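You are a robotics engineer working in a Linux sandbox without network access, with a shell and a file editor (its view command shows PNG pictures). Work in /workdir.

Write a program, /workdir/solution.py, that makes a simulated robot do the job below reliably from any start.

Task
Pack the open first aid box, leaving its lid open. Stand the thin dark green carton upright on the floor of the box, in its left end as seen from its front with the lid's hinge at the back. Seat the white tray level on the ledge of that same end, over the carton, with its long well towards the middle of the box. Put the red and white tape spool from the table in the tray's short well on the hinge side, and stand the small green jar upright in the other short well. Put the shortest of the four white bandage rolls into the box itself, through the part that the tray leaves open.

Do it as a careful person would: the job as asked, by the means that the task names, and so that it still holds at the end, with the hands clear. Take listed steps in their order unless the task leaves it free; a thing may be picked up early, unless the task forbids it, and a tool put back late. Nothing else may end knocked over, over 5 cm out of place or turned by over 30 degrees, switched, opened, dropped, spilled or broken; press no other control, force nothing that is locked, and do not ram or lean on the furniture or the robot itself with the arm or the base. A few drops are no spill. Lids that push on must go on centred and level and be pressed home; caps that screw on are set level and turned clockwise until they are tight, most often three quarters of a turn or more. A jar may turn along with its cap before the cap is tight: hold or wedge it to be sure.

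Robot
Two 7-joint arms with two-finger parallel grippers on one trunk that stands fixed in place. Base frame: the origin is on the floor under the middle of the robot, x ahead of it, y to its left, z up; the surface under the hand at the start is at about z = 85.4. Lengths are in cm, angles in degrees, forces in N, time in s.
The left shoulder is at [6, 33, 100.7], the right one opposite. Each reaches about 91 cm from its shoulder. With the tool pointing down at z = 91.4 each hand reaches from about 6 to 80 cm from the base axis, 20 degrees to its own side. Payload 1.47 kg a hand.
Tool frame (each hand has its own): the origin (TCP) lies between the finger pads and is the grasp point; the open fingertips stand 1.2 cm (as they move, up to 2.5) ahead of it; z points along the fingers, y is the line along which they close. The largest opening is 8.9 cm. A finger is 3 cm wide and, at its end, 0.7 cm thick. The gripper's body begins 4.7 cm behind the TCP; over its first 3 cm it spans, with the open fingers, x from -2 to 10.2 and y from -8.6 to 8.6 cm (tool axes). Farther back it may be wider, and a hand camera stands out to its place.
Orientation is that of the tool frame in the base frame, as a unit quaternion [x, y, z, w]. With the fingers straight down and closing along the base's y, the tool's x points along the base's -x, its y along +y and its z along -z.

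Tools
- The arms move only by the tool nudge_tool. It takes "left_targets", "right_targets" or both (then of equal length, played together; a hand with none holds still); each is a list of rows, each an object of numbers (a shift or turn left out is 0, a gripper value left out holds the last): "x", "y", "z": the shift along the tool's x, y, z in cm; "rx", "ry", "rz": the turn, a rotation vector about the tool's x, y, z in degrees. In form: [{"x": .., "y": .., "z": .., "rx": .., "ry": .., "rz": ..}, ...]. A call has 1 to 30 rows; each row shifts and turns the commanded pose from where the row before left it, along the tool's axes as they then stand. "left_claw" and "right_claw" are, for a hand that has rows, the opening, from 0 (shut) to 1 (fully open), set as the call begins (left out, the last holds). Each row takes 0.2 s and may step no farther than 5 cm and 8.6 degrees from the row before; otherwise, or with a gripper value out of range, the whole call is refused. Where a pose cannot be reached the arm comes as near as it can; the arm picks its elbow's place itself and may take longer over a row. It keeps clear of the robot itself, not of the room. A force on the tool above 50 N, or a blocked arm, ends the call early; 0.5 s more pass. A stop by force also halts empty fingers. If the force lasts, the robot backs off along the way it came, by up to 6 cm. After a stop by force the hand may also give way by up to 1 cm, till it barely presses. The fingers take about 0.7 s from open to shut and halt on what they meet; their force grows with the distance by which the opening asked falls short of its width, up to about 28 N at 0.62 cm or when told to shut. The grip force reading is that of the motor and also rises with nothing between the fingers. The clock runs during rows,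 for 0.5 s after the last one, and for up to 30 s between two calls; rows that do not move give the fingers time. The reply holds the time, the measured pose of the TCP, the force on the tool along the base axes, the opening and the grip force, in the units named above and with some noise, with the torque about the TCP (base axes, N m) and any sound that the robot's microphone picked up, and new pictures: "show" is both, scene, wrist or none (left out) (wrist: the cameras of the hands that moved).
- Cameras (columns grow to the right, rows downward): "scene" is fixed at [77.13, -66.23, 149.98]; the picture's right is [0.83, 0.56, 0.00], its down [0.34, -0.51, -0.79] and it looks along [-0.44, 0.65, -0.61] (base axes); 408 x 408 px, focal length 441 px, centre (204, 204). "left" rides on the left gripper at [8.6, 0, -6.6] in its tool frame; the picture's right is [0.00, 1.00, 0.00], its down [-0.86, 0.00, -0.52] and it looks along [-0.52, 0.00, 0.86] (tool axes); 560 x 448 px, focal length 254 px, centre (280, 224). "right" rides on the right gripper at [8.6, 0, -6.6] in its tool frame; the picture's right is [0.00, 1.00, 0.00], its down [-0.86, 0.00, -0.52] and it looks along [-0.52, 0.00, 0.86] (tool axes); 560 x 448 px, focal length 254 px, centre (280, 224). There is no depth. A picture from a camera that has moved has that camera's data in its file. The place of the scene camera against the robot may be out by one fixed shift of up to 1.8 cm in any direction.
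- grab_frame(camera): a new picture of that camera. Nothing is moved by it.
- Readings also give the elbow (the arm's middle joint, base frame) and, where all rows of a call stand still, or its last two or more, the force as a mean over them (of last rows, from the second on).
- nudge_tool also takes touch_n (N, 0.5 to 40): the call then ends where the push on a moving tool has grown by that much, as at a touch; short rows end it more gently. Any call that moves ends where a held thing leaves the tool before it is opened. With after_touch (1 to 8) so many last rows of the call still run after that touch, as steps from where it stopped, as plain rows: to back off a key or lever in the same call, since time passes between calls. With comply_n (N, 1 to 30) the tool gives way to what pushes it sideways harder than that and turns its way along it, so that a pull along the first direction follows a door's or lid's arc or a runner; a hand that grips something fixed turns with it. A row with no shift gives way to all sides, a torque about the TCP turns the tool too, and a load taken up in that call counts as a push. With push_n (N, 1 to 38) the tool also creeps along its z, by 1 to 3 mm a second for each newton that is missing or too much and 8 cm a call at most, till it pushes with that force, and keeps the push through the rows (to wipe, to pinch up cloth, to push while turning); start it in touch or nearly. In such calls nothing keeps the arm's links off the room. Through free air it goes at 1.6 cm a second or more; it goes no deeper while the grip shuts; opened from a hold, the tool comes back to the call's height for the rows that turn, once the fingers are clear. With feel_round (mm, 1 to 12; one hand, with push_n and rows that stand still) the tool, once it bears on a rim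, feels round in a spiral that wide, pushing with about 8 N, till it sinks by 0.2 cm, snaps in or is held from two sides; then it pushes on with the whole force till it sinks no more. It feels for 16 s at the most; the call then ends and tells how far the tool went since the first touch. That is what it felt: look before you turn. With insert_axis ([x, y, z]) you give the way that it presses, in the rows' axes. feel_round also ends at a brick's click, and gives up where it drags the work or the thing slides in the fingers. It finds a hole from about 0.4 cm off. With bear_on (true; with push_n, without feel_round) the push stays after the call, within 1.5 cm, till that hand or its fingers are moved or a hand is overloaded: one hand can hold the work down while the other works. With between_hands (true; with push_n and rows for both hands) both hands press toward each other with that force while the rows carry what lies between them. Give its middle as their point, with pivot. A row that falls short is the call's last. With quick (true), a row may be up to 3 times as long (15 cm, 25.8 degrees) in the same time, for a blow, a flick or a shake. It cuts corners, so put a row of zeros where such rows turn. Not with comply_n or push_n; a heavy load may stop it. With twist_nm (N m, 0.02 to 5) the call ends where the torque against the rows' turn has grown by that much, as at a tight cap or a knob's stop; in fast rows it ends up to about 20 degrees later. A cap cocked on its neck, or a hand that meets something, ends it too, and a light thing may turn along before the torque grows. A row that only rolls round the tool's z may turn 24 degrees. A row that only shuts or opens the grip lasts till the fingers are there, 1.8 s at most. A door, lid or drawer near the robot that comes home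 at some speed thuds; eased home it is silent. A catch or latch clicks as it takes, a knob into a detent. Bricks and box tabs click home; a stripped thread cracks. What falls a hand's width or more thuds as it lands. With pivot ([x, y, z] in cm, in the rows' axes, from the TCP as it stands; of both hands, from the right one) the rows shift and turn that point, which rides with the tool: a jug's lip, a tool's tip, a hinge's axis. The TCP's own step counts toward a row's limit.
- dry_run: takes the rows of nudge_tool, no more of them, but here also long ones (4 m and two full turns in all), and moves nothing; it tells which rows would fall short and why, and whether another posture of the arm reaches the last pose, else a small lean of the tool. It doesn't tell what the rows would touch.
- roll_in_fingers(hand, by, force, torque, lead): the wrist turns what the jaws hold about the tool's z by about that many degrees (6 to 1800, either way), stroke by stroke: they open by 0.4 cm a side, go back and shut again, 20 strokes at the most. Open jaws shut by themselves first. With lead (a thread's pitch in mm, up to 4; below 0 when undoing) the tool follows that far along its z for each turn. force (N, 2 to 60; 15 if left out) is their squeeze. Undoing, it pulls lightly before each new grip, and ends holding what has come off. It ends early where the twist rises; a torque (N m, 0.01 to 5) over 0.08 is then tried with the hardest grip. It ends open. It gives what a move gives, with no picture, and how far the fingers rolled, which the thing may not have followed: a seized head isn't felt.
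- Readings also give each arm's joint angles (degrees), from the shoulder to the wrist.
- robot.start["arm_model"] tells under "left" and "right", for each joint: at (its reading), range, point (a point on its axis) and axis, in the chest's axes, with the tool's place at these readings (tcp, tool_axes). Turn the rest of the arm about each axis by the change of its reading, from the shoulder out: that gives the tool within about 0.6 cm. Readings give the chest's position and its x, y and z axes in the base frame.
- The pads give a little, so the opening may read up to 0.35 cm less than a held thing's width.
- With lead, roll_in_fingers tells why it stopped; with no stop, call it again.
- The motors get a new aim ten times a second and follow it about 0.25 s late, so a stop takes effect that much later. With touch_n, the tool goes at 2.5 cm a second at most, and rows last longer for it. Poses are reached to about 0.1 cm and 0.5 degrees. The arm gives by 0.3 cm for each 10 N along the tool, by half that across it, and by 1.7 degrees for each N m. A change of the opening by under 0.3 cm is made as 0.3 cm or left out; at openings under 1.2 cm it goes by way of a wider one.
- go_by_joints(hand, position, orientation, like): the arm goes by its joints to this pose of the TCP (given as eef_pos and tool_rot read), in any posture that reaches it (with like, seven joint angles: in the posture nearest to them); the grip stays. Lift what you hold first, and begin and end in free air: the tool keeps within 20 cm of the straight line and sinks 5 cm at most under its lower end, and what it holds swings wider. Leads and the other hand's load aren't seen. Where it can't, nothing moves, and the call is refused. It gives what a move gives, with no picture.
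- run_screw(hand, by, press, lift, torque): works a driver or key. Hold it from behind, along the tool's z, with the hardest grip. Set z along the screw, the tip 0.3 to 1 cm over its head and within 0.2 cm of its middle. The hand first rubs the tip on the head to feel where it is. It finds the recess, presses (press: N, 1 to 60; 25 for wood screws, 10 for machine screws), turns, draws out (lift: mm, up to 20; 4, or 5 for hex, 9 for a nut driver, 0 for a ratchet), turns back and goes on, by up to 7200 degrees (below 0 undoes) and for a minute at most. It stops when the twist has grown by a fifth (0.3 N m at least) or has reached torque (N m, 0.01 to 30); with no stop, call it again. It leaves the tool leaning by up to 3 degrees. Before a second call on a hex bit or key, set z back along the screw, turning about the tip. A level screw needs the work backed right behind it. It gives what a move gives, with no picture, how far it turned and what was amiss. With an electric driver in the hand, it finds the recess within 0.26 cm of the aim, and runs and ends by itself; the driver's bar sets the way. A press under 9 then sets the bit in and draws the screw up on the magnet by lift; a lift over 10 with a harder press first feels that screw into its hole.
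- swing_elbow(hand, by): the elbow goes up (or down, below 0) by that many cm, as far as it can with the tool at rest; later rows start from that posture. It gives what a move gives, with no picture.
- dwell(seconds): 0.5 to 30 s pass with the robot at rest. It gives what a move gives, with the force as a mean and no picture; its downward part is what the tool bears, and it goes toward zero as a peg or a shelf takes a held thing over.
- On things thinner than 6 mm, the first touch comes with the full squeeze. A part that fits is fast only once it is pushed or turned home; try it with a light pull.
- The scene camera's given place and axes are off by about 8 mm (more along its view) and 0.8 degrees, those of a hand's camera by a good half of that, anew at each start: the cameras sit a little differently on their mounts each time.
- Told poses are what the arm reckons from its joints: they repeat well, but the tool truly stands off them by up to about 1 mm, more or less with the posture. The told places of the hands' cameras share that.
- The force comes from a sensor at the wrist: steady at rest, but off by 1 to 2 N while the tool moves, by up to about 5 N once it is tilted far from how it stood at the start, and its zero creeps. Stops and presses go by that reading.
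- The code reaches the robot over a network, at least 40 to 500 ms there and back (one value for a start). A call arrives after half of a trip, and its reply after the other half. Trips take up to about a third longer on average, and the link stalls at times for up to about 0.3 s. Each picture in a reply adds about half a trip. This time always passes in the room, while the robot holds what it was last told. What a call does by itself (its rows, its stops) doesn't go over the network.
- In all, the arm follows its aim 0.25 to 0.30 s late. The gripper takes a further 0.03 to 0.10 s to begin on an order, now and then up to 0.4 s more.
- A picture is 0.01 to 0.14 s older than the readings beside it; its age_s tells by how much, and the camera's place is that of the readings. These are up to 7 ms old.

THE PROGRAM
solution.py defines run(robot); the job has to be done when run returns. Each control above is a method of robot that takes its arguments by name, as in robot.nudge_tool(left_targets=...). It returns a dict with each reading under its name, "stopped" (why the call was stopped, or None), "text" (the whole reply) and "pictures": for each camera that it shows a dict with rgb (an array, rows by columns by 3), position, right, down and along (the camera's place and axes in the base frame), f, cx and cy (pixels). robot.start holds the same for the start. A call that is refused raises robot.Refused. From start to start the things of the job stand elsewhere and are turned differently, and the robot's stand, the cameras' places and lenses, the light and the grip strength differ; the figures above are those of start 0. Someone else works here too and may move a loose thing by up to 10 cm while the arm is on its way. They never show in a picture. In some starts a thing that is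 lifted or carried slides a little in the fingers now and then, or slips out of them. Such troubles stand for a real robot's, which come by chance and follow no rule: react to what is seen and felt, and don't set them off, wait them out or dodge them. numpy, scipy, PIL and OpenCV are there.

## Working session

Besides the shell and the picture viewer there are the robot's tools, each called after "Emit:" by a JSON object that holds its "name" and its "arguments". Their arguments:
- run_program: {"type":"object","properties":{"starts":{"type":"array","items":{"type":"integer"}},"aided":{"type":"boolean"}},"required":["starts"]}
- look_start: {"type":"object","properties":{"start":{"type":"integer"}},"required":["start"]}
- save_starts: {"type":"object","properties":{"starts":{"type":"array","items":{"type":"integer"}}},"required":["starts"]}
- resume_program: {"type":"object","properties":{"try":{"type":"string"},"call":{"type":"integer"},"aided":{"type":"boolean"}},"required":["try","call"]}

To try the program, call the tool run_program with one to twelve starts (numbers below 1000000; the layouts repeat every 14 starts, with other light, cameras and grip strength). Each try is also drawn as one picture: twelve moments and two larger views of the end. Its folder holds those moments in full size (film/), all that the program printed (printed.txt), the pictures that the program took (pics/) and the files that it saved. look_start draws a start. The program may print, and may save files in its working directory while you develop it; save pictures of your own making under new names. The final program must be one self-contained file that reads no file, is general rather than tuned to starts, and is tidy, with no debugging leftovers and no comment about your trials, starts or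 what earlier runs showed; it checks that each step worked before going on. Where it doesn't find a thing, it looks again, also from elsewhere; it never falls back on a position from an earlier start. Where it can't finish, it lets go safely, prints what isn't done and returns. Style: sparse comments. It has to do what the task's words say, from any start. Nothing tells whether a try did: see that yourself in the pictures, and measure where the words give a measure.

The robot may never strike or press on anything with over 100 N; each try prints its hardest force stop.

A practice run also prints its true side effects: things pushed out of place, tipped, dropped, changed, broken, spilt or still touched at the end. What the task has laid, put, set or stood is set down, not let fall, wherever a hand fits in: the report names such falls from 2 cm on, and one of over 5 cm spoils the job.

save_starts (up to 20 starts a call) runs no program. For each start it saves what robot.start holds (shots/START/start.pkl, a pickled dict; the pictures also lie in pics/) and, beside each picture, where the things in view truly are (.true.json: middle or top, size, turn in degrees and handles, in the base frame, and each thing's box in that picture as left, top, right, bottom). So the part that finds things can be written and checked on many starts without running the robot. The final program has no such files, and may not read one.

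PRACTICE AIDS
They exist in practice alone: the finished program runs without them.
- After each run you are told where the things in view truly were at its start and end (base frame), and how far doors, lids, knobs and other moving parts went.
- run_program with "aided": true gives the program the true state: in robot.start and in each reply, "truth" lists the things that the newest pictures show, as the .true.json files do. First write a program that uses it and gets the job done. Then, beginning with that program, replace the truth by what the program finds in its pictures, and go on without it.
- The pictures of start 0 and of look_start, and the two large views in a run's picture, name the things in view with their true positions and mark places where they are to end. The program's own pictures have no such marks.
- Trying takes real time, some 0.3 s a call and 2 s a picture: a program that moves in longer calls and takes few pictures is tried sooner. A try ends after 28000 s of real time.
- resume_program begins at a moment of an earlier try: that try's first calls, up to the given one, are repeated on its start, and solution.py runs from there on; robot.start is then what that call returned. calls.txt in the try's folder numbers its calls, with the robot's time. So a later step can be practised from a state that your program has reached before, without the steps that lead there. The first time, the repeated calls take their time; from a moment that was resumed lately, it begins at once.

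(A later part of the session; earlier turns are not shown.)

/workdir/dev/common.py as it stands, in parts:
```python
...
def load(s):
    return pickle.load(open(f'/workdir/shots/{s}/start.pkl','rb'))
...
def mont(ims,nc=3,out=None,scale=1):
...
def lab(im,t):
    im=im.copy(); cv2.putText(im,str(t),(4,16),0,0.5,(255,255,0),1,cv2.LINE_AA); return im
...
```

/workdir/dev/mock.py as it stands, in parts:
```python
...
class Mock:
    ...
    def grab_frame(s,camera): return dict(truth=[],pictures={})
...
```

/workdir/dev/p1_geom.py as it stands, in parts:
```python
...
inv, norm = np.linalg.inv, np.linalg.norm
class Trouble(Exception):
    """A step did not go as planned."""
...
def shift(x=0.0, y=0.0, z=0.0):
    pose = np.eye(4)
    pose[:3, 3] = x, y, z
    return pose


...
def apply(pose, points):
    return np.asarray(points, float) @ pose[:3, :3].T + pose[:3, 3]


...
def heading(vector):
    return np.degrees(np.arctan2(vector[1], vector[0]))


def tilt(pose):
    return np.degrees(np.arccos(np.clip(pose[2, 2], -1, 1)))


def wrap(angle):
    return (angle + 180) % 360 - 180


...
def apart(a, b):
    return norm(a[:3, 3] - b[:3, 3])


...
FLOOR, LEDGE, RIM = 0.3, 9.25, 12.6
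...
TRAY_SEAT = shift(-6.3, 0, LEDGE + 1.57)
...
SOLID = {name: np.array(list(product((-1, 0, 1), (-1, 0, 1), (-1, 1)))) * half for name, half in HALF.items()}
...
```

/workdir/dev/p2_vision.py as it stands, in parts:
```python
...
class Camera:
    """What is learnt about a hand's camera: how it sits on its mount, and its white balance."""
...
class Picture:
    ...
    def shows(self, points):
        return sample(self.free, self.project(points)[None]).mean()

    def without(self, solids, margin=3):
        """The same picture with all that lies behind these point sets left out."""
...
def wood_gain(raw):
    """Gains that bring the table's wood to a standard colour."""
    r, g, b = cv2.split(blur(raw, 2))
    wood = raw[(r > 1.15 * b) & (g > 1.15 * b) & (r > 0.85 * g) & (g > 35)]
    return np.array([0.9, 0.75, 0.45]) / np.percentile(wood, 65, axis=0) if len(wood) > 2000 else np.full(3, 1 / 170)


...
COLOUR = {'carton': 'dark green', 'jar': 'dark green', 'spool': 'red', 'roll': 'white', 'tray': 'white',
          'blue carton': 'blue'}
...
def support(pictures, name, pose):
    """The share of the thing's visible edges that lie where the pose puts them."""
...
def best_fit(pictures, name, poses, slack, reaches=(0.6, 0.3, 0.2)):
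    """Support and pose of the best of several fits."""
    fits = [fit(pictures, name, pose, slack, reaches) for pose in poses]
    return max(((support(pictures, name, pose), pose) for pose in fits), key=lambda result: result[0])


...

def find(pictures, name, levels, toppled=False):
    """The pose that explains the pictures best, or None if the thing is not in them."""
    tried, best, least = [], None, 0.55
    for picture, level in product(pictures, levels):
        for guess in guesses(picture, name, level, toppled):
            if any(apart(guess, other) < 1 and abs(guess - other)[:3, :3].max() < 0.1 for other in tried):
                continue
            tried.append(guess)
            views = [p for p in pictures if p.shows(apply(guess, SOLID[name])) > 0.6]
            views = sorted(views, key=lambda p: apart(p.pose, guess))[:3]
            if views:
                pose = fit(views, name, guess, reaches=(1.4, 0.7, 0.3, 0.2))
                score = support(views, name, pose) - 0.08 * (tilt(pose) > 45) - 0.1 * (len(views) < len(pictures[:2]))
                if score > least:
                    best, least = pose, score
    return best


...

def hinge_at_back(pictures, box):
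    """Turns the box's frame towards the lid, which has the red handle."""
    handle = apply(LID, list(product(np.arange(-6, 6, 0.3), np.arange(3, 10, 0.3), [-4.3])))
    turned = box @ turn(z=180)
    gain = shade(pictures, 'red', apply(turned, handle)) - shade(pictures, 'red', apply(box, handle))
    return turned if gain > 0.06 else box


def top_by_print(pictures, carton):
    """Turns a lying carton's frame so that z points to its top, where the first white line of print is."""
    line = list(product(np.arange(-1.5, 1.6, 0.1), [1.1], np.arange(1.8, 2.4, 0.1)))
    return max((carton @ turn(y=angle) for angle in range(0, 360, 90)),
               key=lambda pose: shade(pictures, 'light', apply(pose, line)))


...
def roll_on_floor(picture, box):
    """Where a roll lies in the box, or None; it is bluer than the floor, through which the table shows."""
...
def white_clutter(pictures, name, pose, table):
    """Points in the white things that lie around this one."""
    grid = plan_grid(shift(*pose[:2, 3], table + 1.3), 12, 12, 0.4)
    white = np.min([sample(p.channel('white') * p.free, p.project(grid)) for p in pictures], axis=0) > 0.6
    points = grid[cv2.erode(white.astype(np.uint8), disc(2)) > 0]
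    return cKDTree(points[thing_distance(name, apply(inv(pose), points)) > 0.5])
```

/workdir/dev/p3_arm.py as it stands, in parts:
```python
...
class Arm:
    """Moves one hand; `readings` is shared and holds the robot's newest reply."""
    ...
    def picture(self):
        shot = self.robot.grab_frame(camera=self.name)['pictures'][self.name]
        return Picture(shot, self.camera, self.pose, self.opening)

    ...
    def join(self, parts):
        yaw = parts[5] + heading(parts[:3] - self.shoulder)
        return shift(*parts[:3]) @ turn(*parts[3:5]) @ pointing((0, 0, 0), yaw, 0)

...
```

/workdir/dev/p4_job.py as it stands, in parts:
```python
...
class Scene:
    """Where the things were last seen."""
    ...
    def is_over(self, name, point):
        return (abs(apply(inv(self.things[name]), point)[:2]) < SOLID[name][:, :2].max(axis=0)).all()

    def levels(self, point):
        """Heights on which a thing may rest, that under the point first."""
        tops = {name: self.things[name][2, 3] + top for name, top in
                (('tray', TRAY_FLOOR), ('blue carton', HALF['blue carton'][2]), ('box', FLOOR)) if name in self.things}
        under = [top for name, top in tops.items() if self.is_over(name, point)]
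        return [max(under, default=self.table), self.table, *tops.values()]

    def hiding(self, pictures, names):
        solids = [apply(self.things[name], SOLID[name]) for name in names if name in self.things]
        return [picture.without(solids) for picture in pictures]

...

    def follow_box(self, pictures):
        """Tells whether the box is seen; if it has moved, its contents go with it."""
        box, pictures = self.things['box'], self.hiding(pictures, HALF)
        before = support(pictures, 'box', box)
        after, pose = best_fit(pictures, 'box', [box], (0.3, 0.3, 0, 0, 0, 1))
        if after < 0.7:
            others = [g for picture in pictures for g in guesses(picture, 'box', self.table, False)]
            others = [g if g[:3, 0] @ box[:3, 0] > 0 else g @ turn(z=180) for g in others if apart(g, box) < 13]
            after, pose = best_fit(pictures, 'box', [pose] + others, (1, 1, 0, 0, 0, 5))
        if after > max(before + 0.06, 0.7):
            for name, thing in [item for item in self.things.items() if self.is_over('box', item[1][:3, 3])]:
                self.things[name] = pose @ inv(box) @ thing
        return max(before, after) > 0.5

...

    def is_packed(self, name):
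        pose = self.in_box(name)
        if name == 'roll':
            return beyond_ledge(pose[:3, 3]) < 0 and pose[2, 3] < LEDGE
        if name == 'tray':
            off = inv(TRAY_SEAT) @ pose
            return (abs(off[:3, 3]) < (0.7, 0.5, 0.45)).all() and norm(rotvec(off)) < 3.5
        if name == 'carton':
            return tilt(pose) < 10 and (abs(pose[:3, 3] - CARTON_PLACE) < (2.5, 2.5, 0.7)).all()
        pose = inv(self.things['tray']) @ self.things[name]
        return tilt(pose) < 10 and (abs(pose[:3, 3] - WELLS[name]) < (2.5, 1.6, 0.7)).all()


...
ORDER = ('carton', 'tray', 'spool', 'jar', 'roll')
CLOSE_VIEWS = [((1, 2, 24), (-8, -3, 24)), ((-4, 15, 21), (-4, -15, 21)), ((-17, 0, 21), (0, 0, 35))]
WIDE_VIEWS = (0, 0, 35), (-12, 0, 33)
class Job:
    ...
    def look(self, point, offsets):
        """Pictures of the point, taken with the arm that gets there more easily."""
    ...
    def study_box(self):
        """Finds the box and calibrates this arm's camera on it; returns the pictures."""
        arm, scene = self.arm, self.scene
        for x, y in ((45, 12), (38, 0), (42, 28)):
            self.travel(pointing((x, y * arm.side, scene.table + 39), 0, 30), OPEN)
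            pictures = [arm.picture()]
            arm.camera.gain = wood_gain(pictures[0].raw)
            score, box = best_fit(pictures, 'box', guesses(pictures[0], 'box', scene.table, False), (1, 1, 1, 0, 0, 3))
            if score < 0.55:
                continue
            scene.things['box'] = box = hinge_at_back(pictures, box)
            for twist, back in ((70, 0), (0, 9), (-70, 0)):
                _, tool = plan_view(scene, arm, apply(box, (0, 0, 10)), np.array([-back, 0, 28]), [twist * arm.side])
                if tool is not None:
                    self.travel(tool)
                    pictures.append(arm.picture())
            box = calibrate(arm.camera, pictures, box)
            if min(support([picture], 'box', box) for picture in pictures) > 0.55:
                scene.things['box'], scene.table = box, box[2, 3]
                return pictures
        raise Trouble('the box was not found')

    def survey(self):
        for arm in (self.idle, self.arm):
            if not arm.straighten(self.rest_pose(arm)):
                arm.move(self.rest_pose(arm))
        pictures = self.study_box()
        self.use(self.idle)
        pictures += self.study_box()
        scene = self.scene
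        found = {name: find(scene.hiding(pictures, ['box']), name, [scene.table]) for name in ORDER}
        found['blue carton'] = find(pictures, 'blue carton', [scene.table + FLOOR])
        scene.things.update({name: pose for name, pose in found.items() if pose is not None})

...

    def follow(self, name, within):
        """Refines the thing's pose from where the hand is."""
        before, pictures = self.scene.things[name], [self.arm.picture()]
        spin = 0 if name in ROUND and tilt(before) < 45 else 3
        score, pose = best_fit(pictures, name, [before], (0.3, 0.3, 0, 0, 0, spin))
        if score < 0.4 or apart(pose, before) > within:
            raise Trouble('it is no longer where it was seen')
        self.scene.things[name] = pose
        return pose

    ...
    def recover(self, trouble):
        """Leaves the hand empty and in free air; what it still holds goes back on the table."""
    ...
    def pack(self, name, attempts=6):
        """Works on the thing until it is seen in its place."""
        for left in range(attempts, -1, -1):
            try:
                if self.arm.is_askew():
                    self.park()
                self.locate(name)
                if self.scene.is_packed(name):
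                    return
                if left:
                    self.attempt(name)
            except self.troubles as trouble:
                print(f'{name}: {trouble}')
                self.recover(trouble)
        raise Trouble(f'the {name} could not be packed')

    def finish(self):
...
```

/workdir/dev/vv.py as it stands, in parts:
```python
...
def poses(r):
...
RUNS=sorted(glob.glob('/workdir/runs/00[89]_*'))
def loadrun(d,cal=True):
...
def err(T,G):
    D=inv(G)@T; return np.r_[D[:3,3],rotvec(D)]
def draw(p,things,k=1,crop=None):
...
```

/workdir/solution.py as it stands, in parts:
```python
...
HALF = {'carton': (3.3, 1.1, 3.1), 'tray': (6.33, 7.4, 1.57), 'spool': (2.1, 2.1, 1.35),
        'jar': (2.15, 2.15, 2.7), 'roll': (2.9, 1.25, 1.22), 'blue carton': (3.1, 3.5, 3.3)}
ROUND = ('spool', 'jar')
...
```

View /workdir/dev/v/a.png

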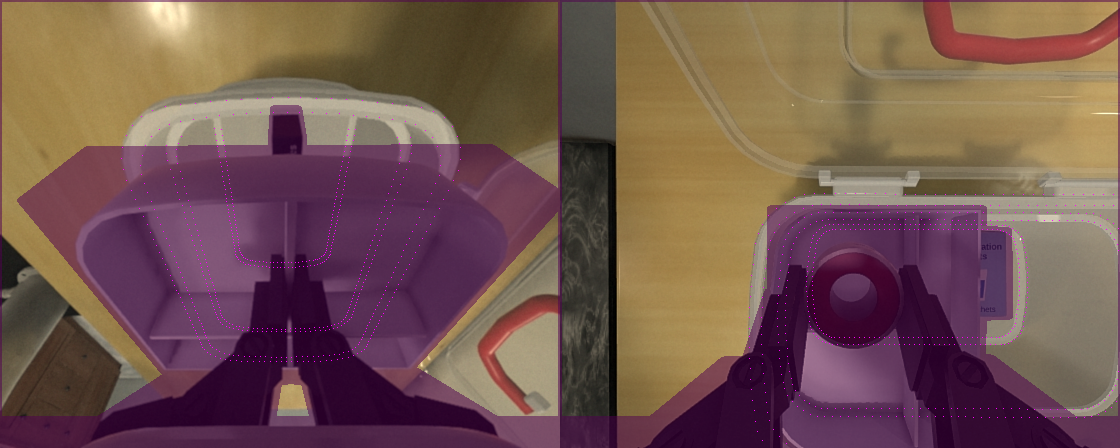

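```bash
cd /workdir/dev; cat > t10.py <<'E'
import vv
from vv import *
from multiprocessing import Pool
_s=vv.support
def sup(pics,n,T):
    s=_s(pics,n,T); vv.DEBUG.append((s-.08*(tilt(T)>45)-.1*(len(pics)<2),T)); return s
vv.support=sup
def one(d):
    ps,C=loadrun(d); z=ps[0].B[2,3]; o=[]
    for mode in(0,1,2):
      for n in HALF:
        if mode==0: q=[p for p in ps if p.tag in('cal','survey')]
        elif mode==1: q=[p for p in ps if p.tag in(n+' above',n+' pre')][-2:]
        else:
            m={'jar':'carton','carton':'jar'}.get(n)
            q=[p for p in ps if m and p.tag in(m+' above',m+' pre')][-2:]
        if not q: continue
        G=q[-1].P[n]; vv.DEBUG=[]; t0=time.time()
        if n!='blue carton': q=[p.without([apply(p.B,SOLID['box'])]) for p in q]
        T=find(q,n,[z+.3*(n=='blue carton')]+[z+.3,z+9.55,z+6.9]*(mode>0 and COLOUR[n]!='white'),mode>0)
        def ok(T): return apart(T,G)<1 and tilt(T)<10 and (n in ROUND or abs(wrap(err(T,G)[5]*(1 if n=='tray' else 2)))<15)
        good=max([s for s,T in vv.DEBUG if ok(T)]+[0]); bad=max([s for s,T in vv.DEBUG if not ok(T)]+[0])
        o.append((f'{n} {mode}',np.r_[(T-G)[:3,3],0 if n in ROUND else wrap(2*err(T,G)[5])/2,good,bad,time.time()-t0] if T is not None else np.r_[9,9,9,9,good,bad,0]))
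    return o
R=Pool(2).map(one,RUNS)
for i,(k,_) in enumerate(R[0]):
    v=np.array([r[i][1] for r in R]); print(f'{k:14}','maxerr',abs(v[:,:4]).max(0),'good',np.sort(v[:,4])[[0,1,7]],'bad',np.sort(v[:,5])[[7,-2,-1]],'margin',(v[:,4]-v[:,5]).min().round(2),'t',v[:,6].mean().round(1))
E
python t10.py
```

```text
carton 0       maxerr [0.17 0.11 0.13 1.44] good [0.64 0.8  0.95] bad [0.34 0.48 0.51] margin 0.3 t 0.6
tray 0         maxerr [0.23 0.23 0.08 0.69] good [0.83 0.83 0.89] bad [0.51 0.58 0.58] margin 0.25 t 2.7
spool 0        maxerr [0.12 0.17 0.08 0.  ] good [0.85 0.93 1.  ] bad [0.18 0.21 0.24] margin 0.67 t 0.2
jar 0          maxerr [0.08 0.21 0.11 0.  ] good [0.86 0.88 0.92] bad [0.24 0.36 0.42] margin 0.46 t 0.1
roll 0         maxerr [0.21 0.25 0.08 0.85] good [0.83 0.85 0.94] bad [0.41 0.54 0.54] margin 0.4 t 1.1
blue carton 0  maxerr [0.16 0.16 0.11 1.67] good [0.58 0.62 0.86] bad [0.48 0.49 0.49] margin 0.1 t 0.4
carton 1       maxerr [0.09 0.14 0.13 0.55] good [0.85 0.93 0.95] bad [0.27 0.63 0.65] margin 0.28 t 1.0
tray 1         maxerr [0.07 0.15 0.08 0.61] good [0.83 0.83 0.88] bad [0.49 0.53 0.55] margin 0.32 t 0.7
spool 1        maxerr [0.1  0.12 0.08 0.  ] good [1. 1. 1.] bad [0.18 0.18 0.18] margin 0.82 t 0.5
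jar 1          maxerr [0.07 0.1  0.11 0.  ] good [0.94 0.96 0.97] bad [0.31 0.33 0.35] margin 0.62 t 0.9
roll 1         maxerr [0.16 0.33 0.08 0.83] good [0.94 0.97 0.99] bad [0.24 0.32 0.32] margin 0.65 t 0.3
carton 2       maxerr [9. 9. 9. 9.] good [0. 0. 0.] bad [0.19 0.22 0.22] margin -0.22 t 0.0
jar 2          maxerr [9. 9. 9. 9.] good [0. 0. 0.] bad [0.25 0.32 0.59] margin -0.32 t 0.1
```

```bash
cd /workdir/dev; python - <<'E'
import re
s=open('p2_vision.py').read()
a=s.index('def hinge_at_back'); b=s.index('def top_by_print')
s=s[:a]+s[b:]
s=s.replace('''def find(pictures, name, levels, toppled=False):
    """The pose that explains the pictures best, or None if the thing is not in them."""
    tried, best, least = [], None, 0.55
''','''def views_of(pictures, name, pose):
    """The nearest of the pictures that would show the thing."""
    views = [picture for picture in pictures if picture.shows(apply(pose, SOLID[name])) > 0.6]
    return sorted(views, key=lambda picture: apart(picture.pose, pose))[:3]


def find(pictures, name, levels, toppled=False, least=0.66):
    """The pose that explains the pictures best, or None if none has that much support."""
    tried, best = [], None
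''')
s=s.replace('''            views = [p for p in pictures if p.shows(apply(guess, SOLID[name])) > 0.6]
            views = sorted(views, key=lambda p: apart(p.pose, guess))[:3]
''','''            views = views_of(pictures, name, guess)
''')
open('p2_vision.py','w').write(s)

s=open('p4_job.py').read()
a=s.index('    def follow_box'); b=s.index('    def is_packed')
s=s[:a]+'''    def follow_box(self, pictures, search=False):
        """Updates the box and its contents from the pictures; tells whether they show it."""
        box = self.things['box']
        score, pose = best_fit(self.hiding(pictures, HALF), 'box', [box], (0.3, 0.3, 0, 0, 0, 1))
        if search and score < 0.65:
            pose = find(pictures, 'box', [self.table], least=0.45)
        if pose is None or (score < 0.4 and not search):
            return False
        for name, thing in [item for item in self.things.items() if self.is_over('box', item[1][:3, 3])]:
            self.things[name] = pose @ inv(box) @ thing
        return True

    def find_in_box(self, name, pictures):
        box = self.things['box']
        if name == 'roll':
            lying = [roll_on_floor(p, box) for p in self.hiding(pictures, ('tray', 'blue carton', 'jar'))]
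            return next((pose for pose in lying if pose is not None), None)
        starts = [start @ shift(z=z) for start in (box @ TRAY_SEAT, self.things[name]) for z in (0, 1.5, 3)]
        pictures = self.hiding(views_of(pictures, name, starts[0]), ROUND)
        score, pose = best_fit(pictures, name, starts, (1, 1, 1, 6, 6, 3), (0.9, 0.5, 0.3, 0.2))
        return pose if score > 0.62 else None

    def sight(self, name, pictures):
        """Updates a thing from the pictures; tells whether they show it."""
        last = self.things.get(name, np.eye(4))[:3, 3]
        over_box = self.is_over('box', last) and self.follow_box(pictures)
        if COLOUR[name] == 'white':
            pose = self.find_in_box(name, pictures) if over_box else None
            if pose is None:
                pose = find(self.hiding(pictures, ['box']), name, [self.table])
        else:
            pose = find(pictures, name, self.levels(last), toppled=True)
        if pose is None:
            return False
        self.things[name] = top_by_print(pictures, pose) if name == 'carton' and tilt(pose) > 45 else pose
        self.clutter = white_clutter(self.hiding(pictures, ('box', 'tray')), name, pose, self.table)
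        return True

'''+s[b:]
s=s.replace("            scene.things['box'] = box = hinge_at_back(pictures, box)\n","            scene.things['box'] = box\n")
s=s.replace("""        found = {name: find(scene.hiding(pictures, ['box']), name, [scene.table]) for name in ORDER}
        found['blue carton'] = find(pictures, 'blue carton', [scene.table + FLOOR])
""","""        found = {name: find(scene.hiding(pictures, ['box']), name, [scene.table], least=0.5) for name in ORDER}
        found['blue carton'] = find(pictures, 'blue carton', [scene.table + FLOOR], least=0.3)
""")
s=s.replace('''    def follow(self, name, within):''','''    def locate_box(self):
        for offsets in (WIDE_VIEWS, *CLOSE_VIEWS):
            if self.scene.follow_box(self.look(apply(self.scene.things['box'], (0, 0, 6)), offsets), search=True):
                return
        raise Trouble('the box was not found')

    def follow(self, name, within):''')
s=s.replace('''                self.recover(trouble)
''','''                self.recover(trouble)
                self.locate_box()
''')
open('p4_job.py','w').write(s)
E
cat > dbg.py <<'E'


import pickle, time as _time, traceback
_LOG=[]
_pic=Arm.picture
def _picture(self):
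    r=self.robot.grab_frame(camera=self.name)
    p=Picture(r['pictures'][self.name], self.camera, self.pose, self.opening)
    fn=[f.name for f in traceback.extract_stack()[:-1] if f.name[0] not in '_<' and f.name!='w'][-2:]
    _LOG.append(dict(tag=' '.join(fn),hand=self.name,shot=r['pictures'][self.name],tool=self.pose,opening=self.opening,mount=self.camera.mount.copy(),gain=self.camera.gain,things={k:v.copy() for k,v in _J.scene.things.items()},table=_J.scene.table,truth=r.get('truth'),time=r.get('time')))
    return p
Arm.picture=_picture
def _f(T): return f'{np.round(T[:3,3],2).tolist()} yaw {heading(T[:3,0]):.1f} tilt {tilt(T):.1f}'
def _wrap(cls,name,show):
    f=getattr(cls,name)
    def w(self,*a,**k):
        t=_time.process_time(); r=f(self,*a,**k)
        print(f"[{_J.arm.readings['time']:.0f}s p{len(_LOG)} cpu{_time.process_time()-t:.1f}] {name}",show(self,r,*a),file=_OUT,flush=True); return r
    setattr(cls,name,w)
_wrap(Scene,'sight',lambda s,r,n,p:(n,len(p),r and _f(s.things[n])))
_wrap(Job,'study_box',lambda s,r:(s.arm.name,len(r),_f(s.scene.things['box'])))
_wrap(Job,'survey',lambda s,r:list(s.scene.things))
_wrap(Job,'follow',lambda s,r,n,w:(n,_f(r)))
_wrap(Job,'pick',lambda s,r,n,t:(n,s.arm.name,_f(t),s.arm.opening,s.arm.squeeze))
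_wrap(Job,'review',lambda s,r:(_f(s.scene.things['box']),np.round(s.in_hand[:3,3],2).tolist()))
_wrap(Job,'go_above',lambda s,r,spot:(spot,_f(r[1])))
_lg=Job.let_go
def _let(self):
    print('   let go',self.held,_f(self.arm.pose),file=_OUT,flush=True); _lg(self)
Job.let_go=_let
def run(robot):
    global _J,_OUT
    _OUT=open('dbg.txt','w'); _J=Job(robot)
    try:
        if '_prelude' in globals(): _prelude(_J)
        _J.run()
    finally: pickle.dump(_LOG,open('log2.pkl','wb')); print('time',_J.arm.readings['time'])
E
cat > b.sh <<'E'
cd /workdir/dev; cat p1_geom.py p2_vision.py p3_arm.py p4_job.py "$@" > ../solution.py; python -m pyflakes ../solution.py 2>/dev/null; python -c "import sys; sys.path.insert(0,'/workdir'); import solution"
E
sh b.sh dbg.py; grep -n "def survey" -A32 aided1.py
```

```text
(no output)
```

Emit:
{"name": "run_program", "arguments": {"starts": [28,30], "aided": true}}

```text
start 28: the program ran to its end; ended at 306 s after 149 calls; force stops 0; side effects: none; picture: runs/010_start28/film.png
truly, at the start (base frame, cm): dark green carton middle [35.9, 11.9, 88.9], turned -97.0 degrees; left end of the first aid box top [58.4, 1.8, 86.1], turned -93.0 degrees; white tray middle [33.2, -4.7, 87.3], turned 34.0 degrees; first aid box ledge top [58.4, 1.9, 95.0], turned -93.0 degrees; tape spool middle [48.6, -29.9, 87.1], turned -73.0 degrees; tray's back well top [29.9, -2.7, 86.1], turned 34.0 degrees; green balm jar middle [37.3, -21.5, 88.3], turned -93.0 degrees; tray's front well top [33.8, -8.6, 86.1], turned 34.0 degrees; short bandage roll middle [62.5, -29.8, 87.1]; first aid box middle [58.4, -4.4, 92.1], turned -93.0 degrees; balm jar lid middle [37.3, -21.5, 90.5], turned -93.0 degrees; red latch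 middle [74.3, -5.1, 114.0], turned to -20.0 degrees (shut 0.0, open 80.0); light blue carton middle [60.5, -6.7, 89.4], turned -92.0 degrees; first aid box lid middle [73.7, -5.1, 105.0], turned to 115.0 degrees (shut 0.0, open 115.0); red carrying handle middle [73.8, -5.1, 102.3], turned to 0.0 degrees (shut 0.0, open 90.0); white tape cover middle [48.6, -29.9, 87.2], turned -73.0 degrees
truly, at the end (base frame, cm): dark green carton middle [57.4, 1.3, 89.2], turned 160.0 degrees; white tray middle [58.4, 1.8, 96.5], turned -92.0 degrees; first aid box ledge top [58.4, 1.9, 95.0], turned -93.0 degrees; tape spool middle [62.1, 3.4, 96.6], turned -83.0 degrees; tray's back well top [62.0, 3.3, 95.3], turned -92.0 degrees; green balm jar middle [55.0, 3.5, 97.8], turned -108.0 degrees; tray's front well top [55.0, 3.6, 95.3], turned -92.0 degrees; short bandage roll middle [57.5, -12.8, 87.4]; first aid box middle [58.4, -4.4, 92.1], turned -93.0 degrees; gauze packet middle [55.8, -42.0, 86.3]; bandage roll middle [57.6, -33.1, 87.0]
truly, parts that move: red latch turns from 0 (shut) to 80 (open) degrees: -20 at the start, -20 to -20 on the way, -20 at the end; first aid box lid turns from 0 (shut) to 115 (open) degrees: 115 at the start, 115 to 115 on the way, 115 at the end; red carrying handle turns from 0 (shut) to 90 (open) degrees: 0 at the start, 0 to 0.1 on the way, 0.1 at the end
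carton: it slipped out of the fingers
jar: it slipped out of the fingers
The box is packed.
time 305.6

start 30: the program ran to its end; ended at 257 s after 126 calls; force stops 0; side effects: none; picture: runs/010_start30/film.png
truly, at the start (base frame, cm): dark green carton middle [44.6, 21.8, 88.1], turned 4.0 degrees; left end of the first aid box top [62.4, 9.3, 85.3], turned -94.0 degrees; white tray middle [33.5, 4.3, 86.5], turned -3.0 degrees; first aid box ledge top [62.4, 9.4, 94.2], turned -94.0 degrees; tape spool middle [51.8, -22.2, 86.3], turned -74.0 degrees; tray's back well top [32.1, 7.9, 85.3], turned -3.0 degrees; green balm jar middle [40.8, -13.5, 87.5], turned -94.0 degrees; tray's front well top [31.7, 0.9, 85.3], turned -3.0 degrees; short bandage roll middle [65.8, -22.4, 86.3]; first aid box middle [62.3, 3.1, 91.3], turned -94.0 degrees; balm jar lid middle [40.8, -13.5, 89.7], turned -94.0 degrees; white tape cover middle [51.8, -22.2, 86.4], turned -74.0 degrees; red latch middle [78.1, 2.0, 113.2], turned to -20.0 degrees (shut 0.0, open 80.0); light blue carton middle [64.2, 0.7, 88.6], turned -93.0 degrees
truly, at the end (base frame, cm): dark green carton middle [62.3, 9.2, 88.4], turned -24.0 degrees; left end of the first aid box top [62.4, 9.3, 85.3], turned -94.0 degrees; white tray middle [62.4, 9.2, 95.7], turned -94.0 degrees; first aid box ledge top [62.4, 9.4, 94.2], turned -94.0 degrees; tape spool middle [66.1, 10.6, 95.8], turned -93.0 degrees; tray's back well top [66.0, 10.6, 94.5], turned -94.0 degrees; green balm jar middle [59.1, 11.1, 97.0], turned -127.0 degrees; tray's front well top [59.0, 11.1, 94.5], turned -94.0 degrees; short bandage roll middle [60.9, -4.9, 86.6]; first aid box middle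 [62.3, 3.1, 91.3], turned -94.0 degrees; gauze packet middle [58.7, -34.5, 85.5]; balm jar lid middle [59.1, 11.1, 99.2], turned -127.0 degrees; bandage roll middle [60.8, -25.3, 86.2]
truly, parts that move: red latch turns from 0 (shut) to 80 (open) degrees: -20 at the start, -20 to -20 on the way, -20 at the end; first aid box lid turns from 0 (shut) to 115 (open) degrees: 115 at the start, 115 to 115 on the way, 115 at the end; red carrying handle turns from 0 (shut) to 90 (open) degrees: 0 at the start, 0 to 0.1 on the way, 0.1 at the end
The box is packed.
time 257.1
```

```bash
cd /workdir; cat runs/010_start28/dbg.txt; ls runs/010_start28
```

```text
[20s p4 cpu1.1] study_box ('right', 4, '[58.15, -4.41, 85.72] yaw -92.8 tilt 0.0')
[42s p8 cpu1.1] study_box ('left', 4, '[58.05, -4.47, 85.77] yaw -92.6 tilt 0.0')
[42s p8 cpu7.6] survey ['box', 'carton', 'tray', 'spool', 'jar', 'roll', 'blue carton']
[63s p10 cpu0.7] sight ('carton', 2, False)
[71s p12 cpu0.9] sight ('carton', 2, '[35.89, 11.96, 88.85] yaw -6.8 tilt 0.0')
[75s p13 cpu0.0] follow ('carton', '[35.86, 11.96, 88.85] yaw -6.7 tilt 0.0')
[79s p14 cpu0.0] follow ('carton', '[35.84, 11.98, 88.85] yaw -6.7 tilt 0.0')
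[81s p14 cpu0.1] pick ('carton', 'left', '[35.89, 11.96, 91.66] yaw -6.8 tilt 180.0', 2.16, 24.0)
[87s p14 cpu0.1] go_above (None, '[58.3, 1.75, 92.01] yaw -112.6 tilt 180.0')
[87s p15 cpu0.0] review ('[58.11, -4.38, 85.77] yaw -92.4 tilt 0.0', [-0.08, -0.0, 2.86])
[87s p15 cpu0.0] go_above (None, '[58.34, 1.83, 92.01] yaw -112.4 tilt 180.0')
   let go carton [58.41, 1.83, 102.02] yaw -112.8 tilt 179.9
[103s p19 cpu1.0] sight ('carton', 2, '[57.33, 1.26, 89.15] yaw 70.1 tilt 0.0')
[109s p21 cpu0.7] sight ('tray', 2, '[33.12, -4.76, 87.34] yaw 33.7 tilt 0.0')
[114s p22 cpu0.0] follow ('tray', '[33.13, -4.74, 87.34] yaw 33.7 tilt 0.0')
[118s p23 cpu0.0] follow ('tray', '[33.17, -4.69, 87.34] yaw 33.3 tilt 0.0')
[120s p23 cpu0.1] pick ('tray', 'left', '[33.12, -4.76, 88.91] yaw 33.7 tilt 180.0', 0.29, 25.1)
[127s p23 cpu0.1] go_above (None, '[58.3, 1.67, 98.12] yaw -92.6 tilt 180.0')
[127s p24 cpu0.1] review ('[58.07, -4.47, 85.77] yaw -92.6 tilt 0.0', [-0.05, -0.01, 2.3])
[129s p24 cpu0.0] go_above (None, '[58.31, 1.68, 98.88] yaw -92.7 tilt 178.6')
   let go tray [58.35, 1.66, 98.97] yaw -92.8 tilt 178.8
[151s p26 cpu0.3] sight ('tray', 2, '[58.35, 1.73, 96.53] yaw -92.5 tilt 0.2')
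[160s p28 cpu0.6] sight ('spool', 2, '[48.57, -29.97, 87.12] yaw -7.5 tilt 0.0')
[164s p29 cpu0.0] follow ('spool', '[48.58, -29.95, 87.12] yaw -7.5 tilt 0.0')
[168s p30 cpu0.0] follow ('spool', '[48.6, -29.96, 87.12] yaw -7.5 tilt 0.0')
[170s p30 cpu0.1] pick ('spool', 'right', '[47.76, -30.07, 88.86] yaw 7.5 tilt 160.0', 4.15, 27.7)
[176s p30 cpu0.1] go_above (None, '[61.03, 3.22, 98.38] yaw -2.4 tilt 160.0')
[176s p31 cpu0.0] review ('[58.21, -4.35, 85.77] yaw -92.9 tilt 0.0', [0.27, -0.0, 1.99])
[176s p31 cpu0.0] go_above (None, '[61.26, 3.36, 98.38] yaw -2.8 tilt 160.0')
   let go spool [61.27, 3.36, 98.37] yaw -2.9 tilt 160.2
[189s p33 cpu1.0] sight ('spool', 2, '[62.2, 3.31, 96.61] yaw 1.2 tilt 0.0')
[196s p35 cpu1.0] sight ('jar', 2, '[37.31, -21.53, 88.47] yaw 0.6 tilt 0.0')
[200s p36 cpu0.0] follow ('jar', '[37.4, -21.48, 88.47] yaw 0.6 tilt 0.0')
[204s p37 cpu0.0] follow ('jar', '[37.41, -21.44, 88.47] yaw 0.6 tilt 0.0')
[206s p37 cpu0.1] pick ('jar', 'right', '[37.02, -21.82, 89.16] yaw 45.6 tilt 170.0', 4.2, 27.2)
   let go jar [37.16, -21.76, 99.55] yaw 45.5 tilt 169.8
[222s p41 cpu1.0] sight ('jar', 2, '[38.06, -21.5, 88.47] yaw -1.0 tilt 0.0')
[227s p42 cpu0.0] follow ('jar', '[38.17, -21.47, 88.47] yaw -1.0 tilt 0.0')
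[231s p43 cpu0.0] follow ('jar', '[38.17, -21.49, 88.47] yaw -1.0 tilt 0.0')
[233s p43 cpu0.1] pick ('jar', 'right', '[37.66, -21.6, 89.16] yaw 14.0 tilt 170.0', 4.2, 28.1)
[238s p43 cpu0.1] go_above (None, '[54.71, 3.61, 98.77] yaw -2.8 tilt 170.0')
[238s p44 cpu0.0] review ('[58.14, -4.43, 85.77] yaw -92.5 tilt 0.0', [0.24, -0.0, 0.87])
[238s p44 cpu0.0] go_above (None, '[54.68, 3.57, 98.77] yaw -2.4 tilt 170.0')
   let go jar [54.78, 3.55, 98.73] yaw -2.3 tilt 169.8
[252s p46 cpu1.0] sight ('jar', 2, '[55.04, 3.49, 97.96] yaw -1.6 tilt 0.0')
[259s p48 cpu0.3] sight ('roll', 2, '[62.61, -29.67, 87.02] yaw -4.6 tilt 0.0')
[262s p49 cpu0.0] follow ('roll', '[62.63, -29.63, 87.02] yaw -4.5 tilt 0.0')
[266s p50 cpu0.0] follow ('roll', '[62.61, -29.68, 87.02] yaw -4.0 tilt 0.0')
[268s p50 cpu0.1] pick ('roll', 'right', '[60.51, -29.5, 88.94] yaw -4.6 tilt 140.0', 1.56, 12.1)
[274s p50 cpu0.6] go_above (None, '[57.72, -12.15, 91.11] yaw -92.7 tilt 170.0')
[274s p51 cpu0.0] review ('[58.17, -4.5, 85.77] yaw -92.7 tilt 0.0', [0.34, -0.0, 2.85])
[274s p51 cpu0.6] go_above (None, '[57.81, -12.26, 91.11] yaw -92.7 tilt 170.0')
   let go roll [57.76, -12.19, 90.73] yaw -92.4 tilt 170.3
[295s p53 cpu0.1] sight ('roll', 2, '[57.92, -13.02, 87.32] yaw 91.4 tilt 0.0')
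[300s p55 cpu0.3] sight ('tray', 2, '[58.45, 1.78, 96.43] yaw -92.7 tilt 0.2')
[300s p55 cpu1.1] sight ('spool', 2, '[62.23, 3.32, 96.51] yaw -0.6 tilt 0.0')
[300s p55 cpu1.1] sight ('jar', 2, '[55.03, 3.52, 97.86] yaw -7.3 tilt 0.0')
calls.txt
dbg.txt
film
film.png
log2.pkl
pics
printed.txt
solution.py
```

View /workdir/runs/010_start28/film.png

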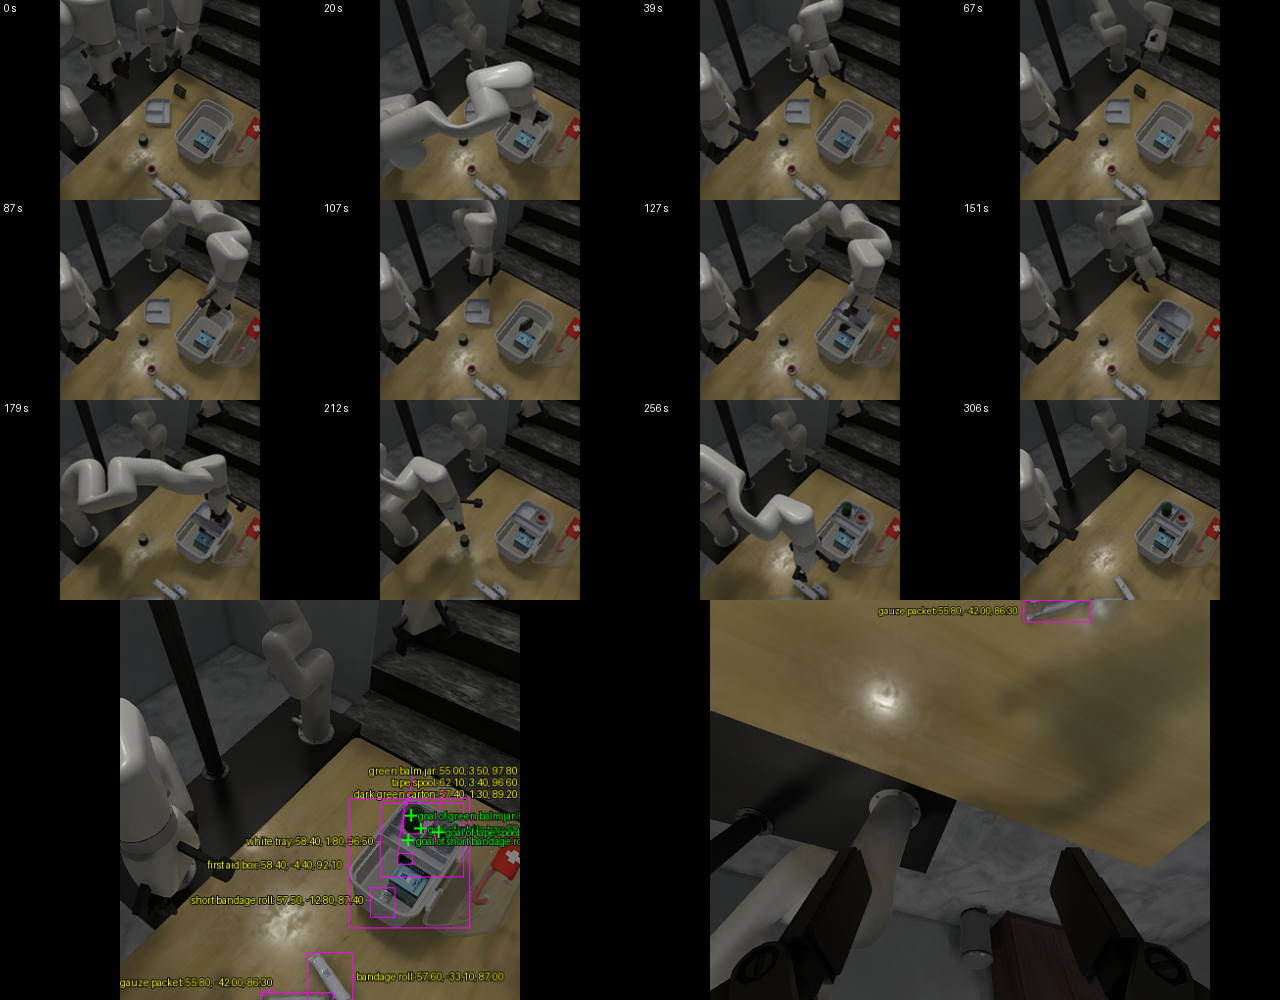

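```bash
cd /workdir/dev; cat >> vv.py <<'E'
def load2(d):
    if not os.path.isdir(d): d=sorted(glob.glob(f'/workdir/runs/{d}'))[-1]
    out=[]; P={}
    for e in pickle.load(open(d+'/log2.pkl','rb')):
        c=Camera(); c.mount=e['mount']; p=Picture(e['shot'],c,e['tool'],e['opening']); c.gain=wood_gain(p.raw) if e['gain'] is None else e['gain']
        p.tag,p.hand,p.things,p.table,p.time=e['tag'],e['hand'],e['things'],e['table'],e['time']
        if e['truth']: P={**P,**poses(e)}
        p.P=P; p.truth=e['truth']; out.append(p)
    return out
def scene_of(p):
    s=Scene(); s.table=p.table; s.things=dict(p.things); return s
E
cat > m2.py <<'E'
from vv import *
ps=load2(sys.argv[1]); ks=eval('np.r_['+sys.argv[2]+']')
mont([lab(draw(ps[k],ps[k].things.items() if len(sys.argv)<6 else []),f'{k} {ps[k].tag}') for k in ks],int(sys.argv[3]) if len(sys.argv)>3 else 2,'v/a.png',float(sys.argv[4]) if len(sys.argv)>4 else 1)
E
python m2.py 010_start28 8:12
```

```text
(no output)
```

View /workdir/dev/v/a.png

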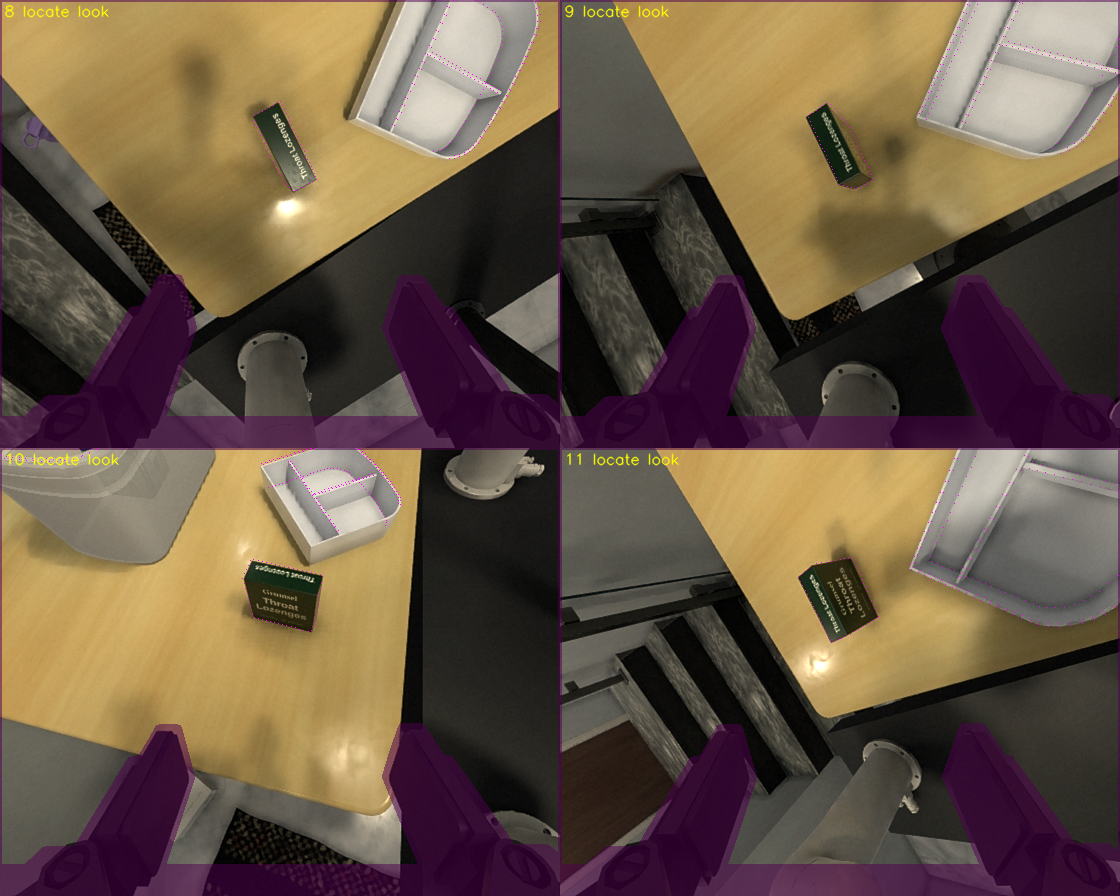

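```bash
cd /workdir/dev; sh b.sh dbg.py; tail -5 ../solution.py; ls ../runs | tail -3
```

```text
    _OUT=open('dbg.txt','w'); _J=Job(robot)
    try:
        if '_prelude' in globals(): _prelude(_J)
        _J.run()
    finally: pickle.dump(_LOG,open('log2.pkl','wb')); print('time',_J.arm.readings['time'])
009_start9
010_start28
010_start30
```

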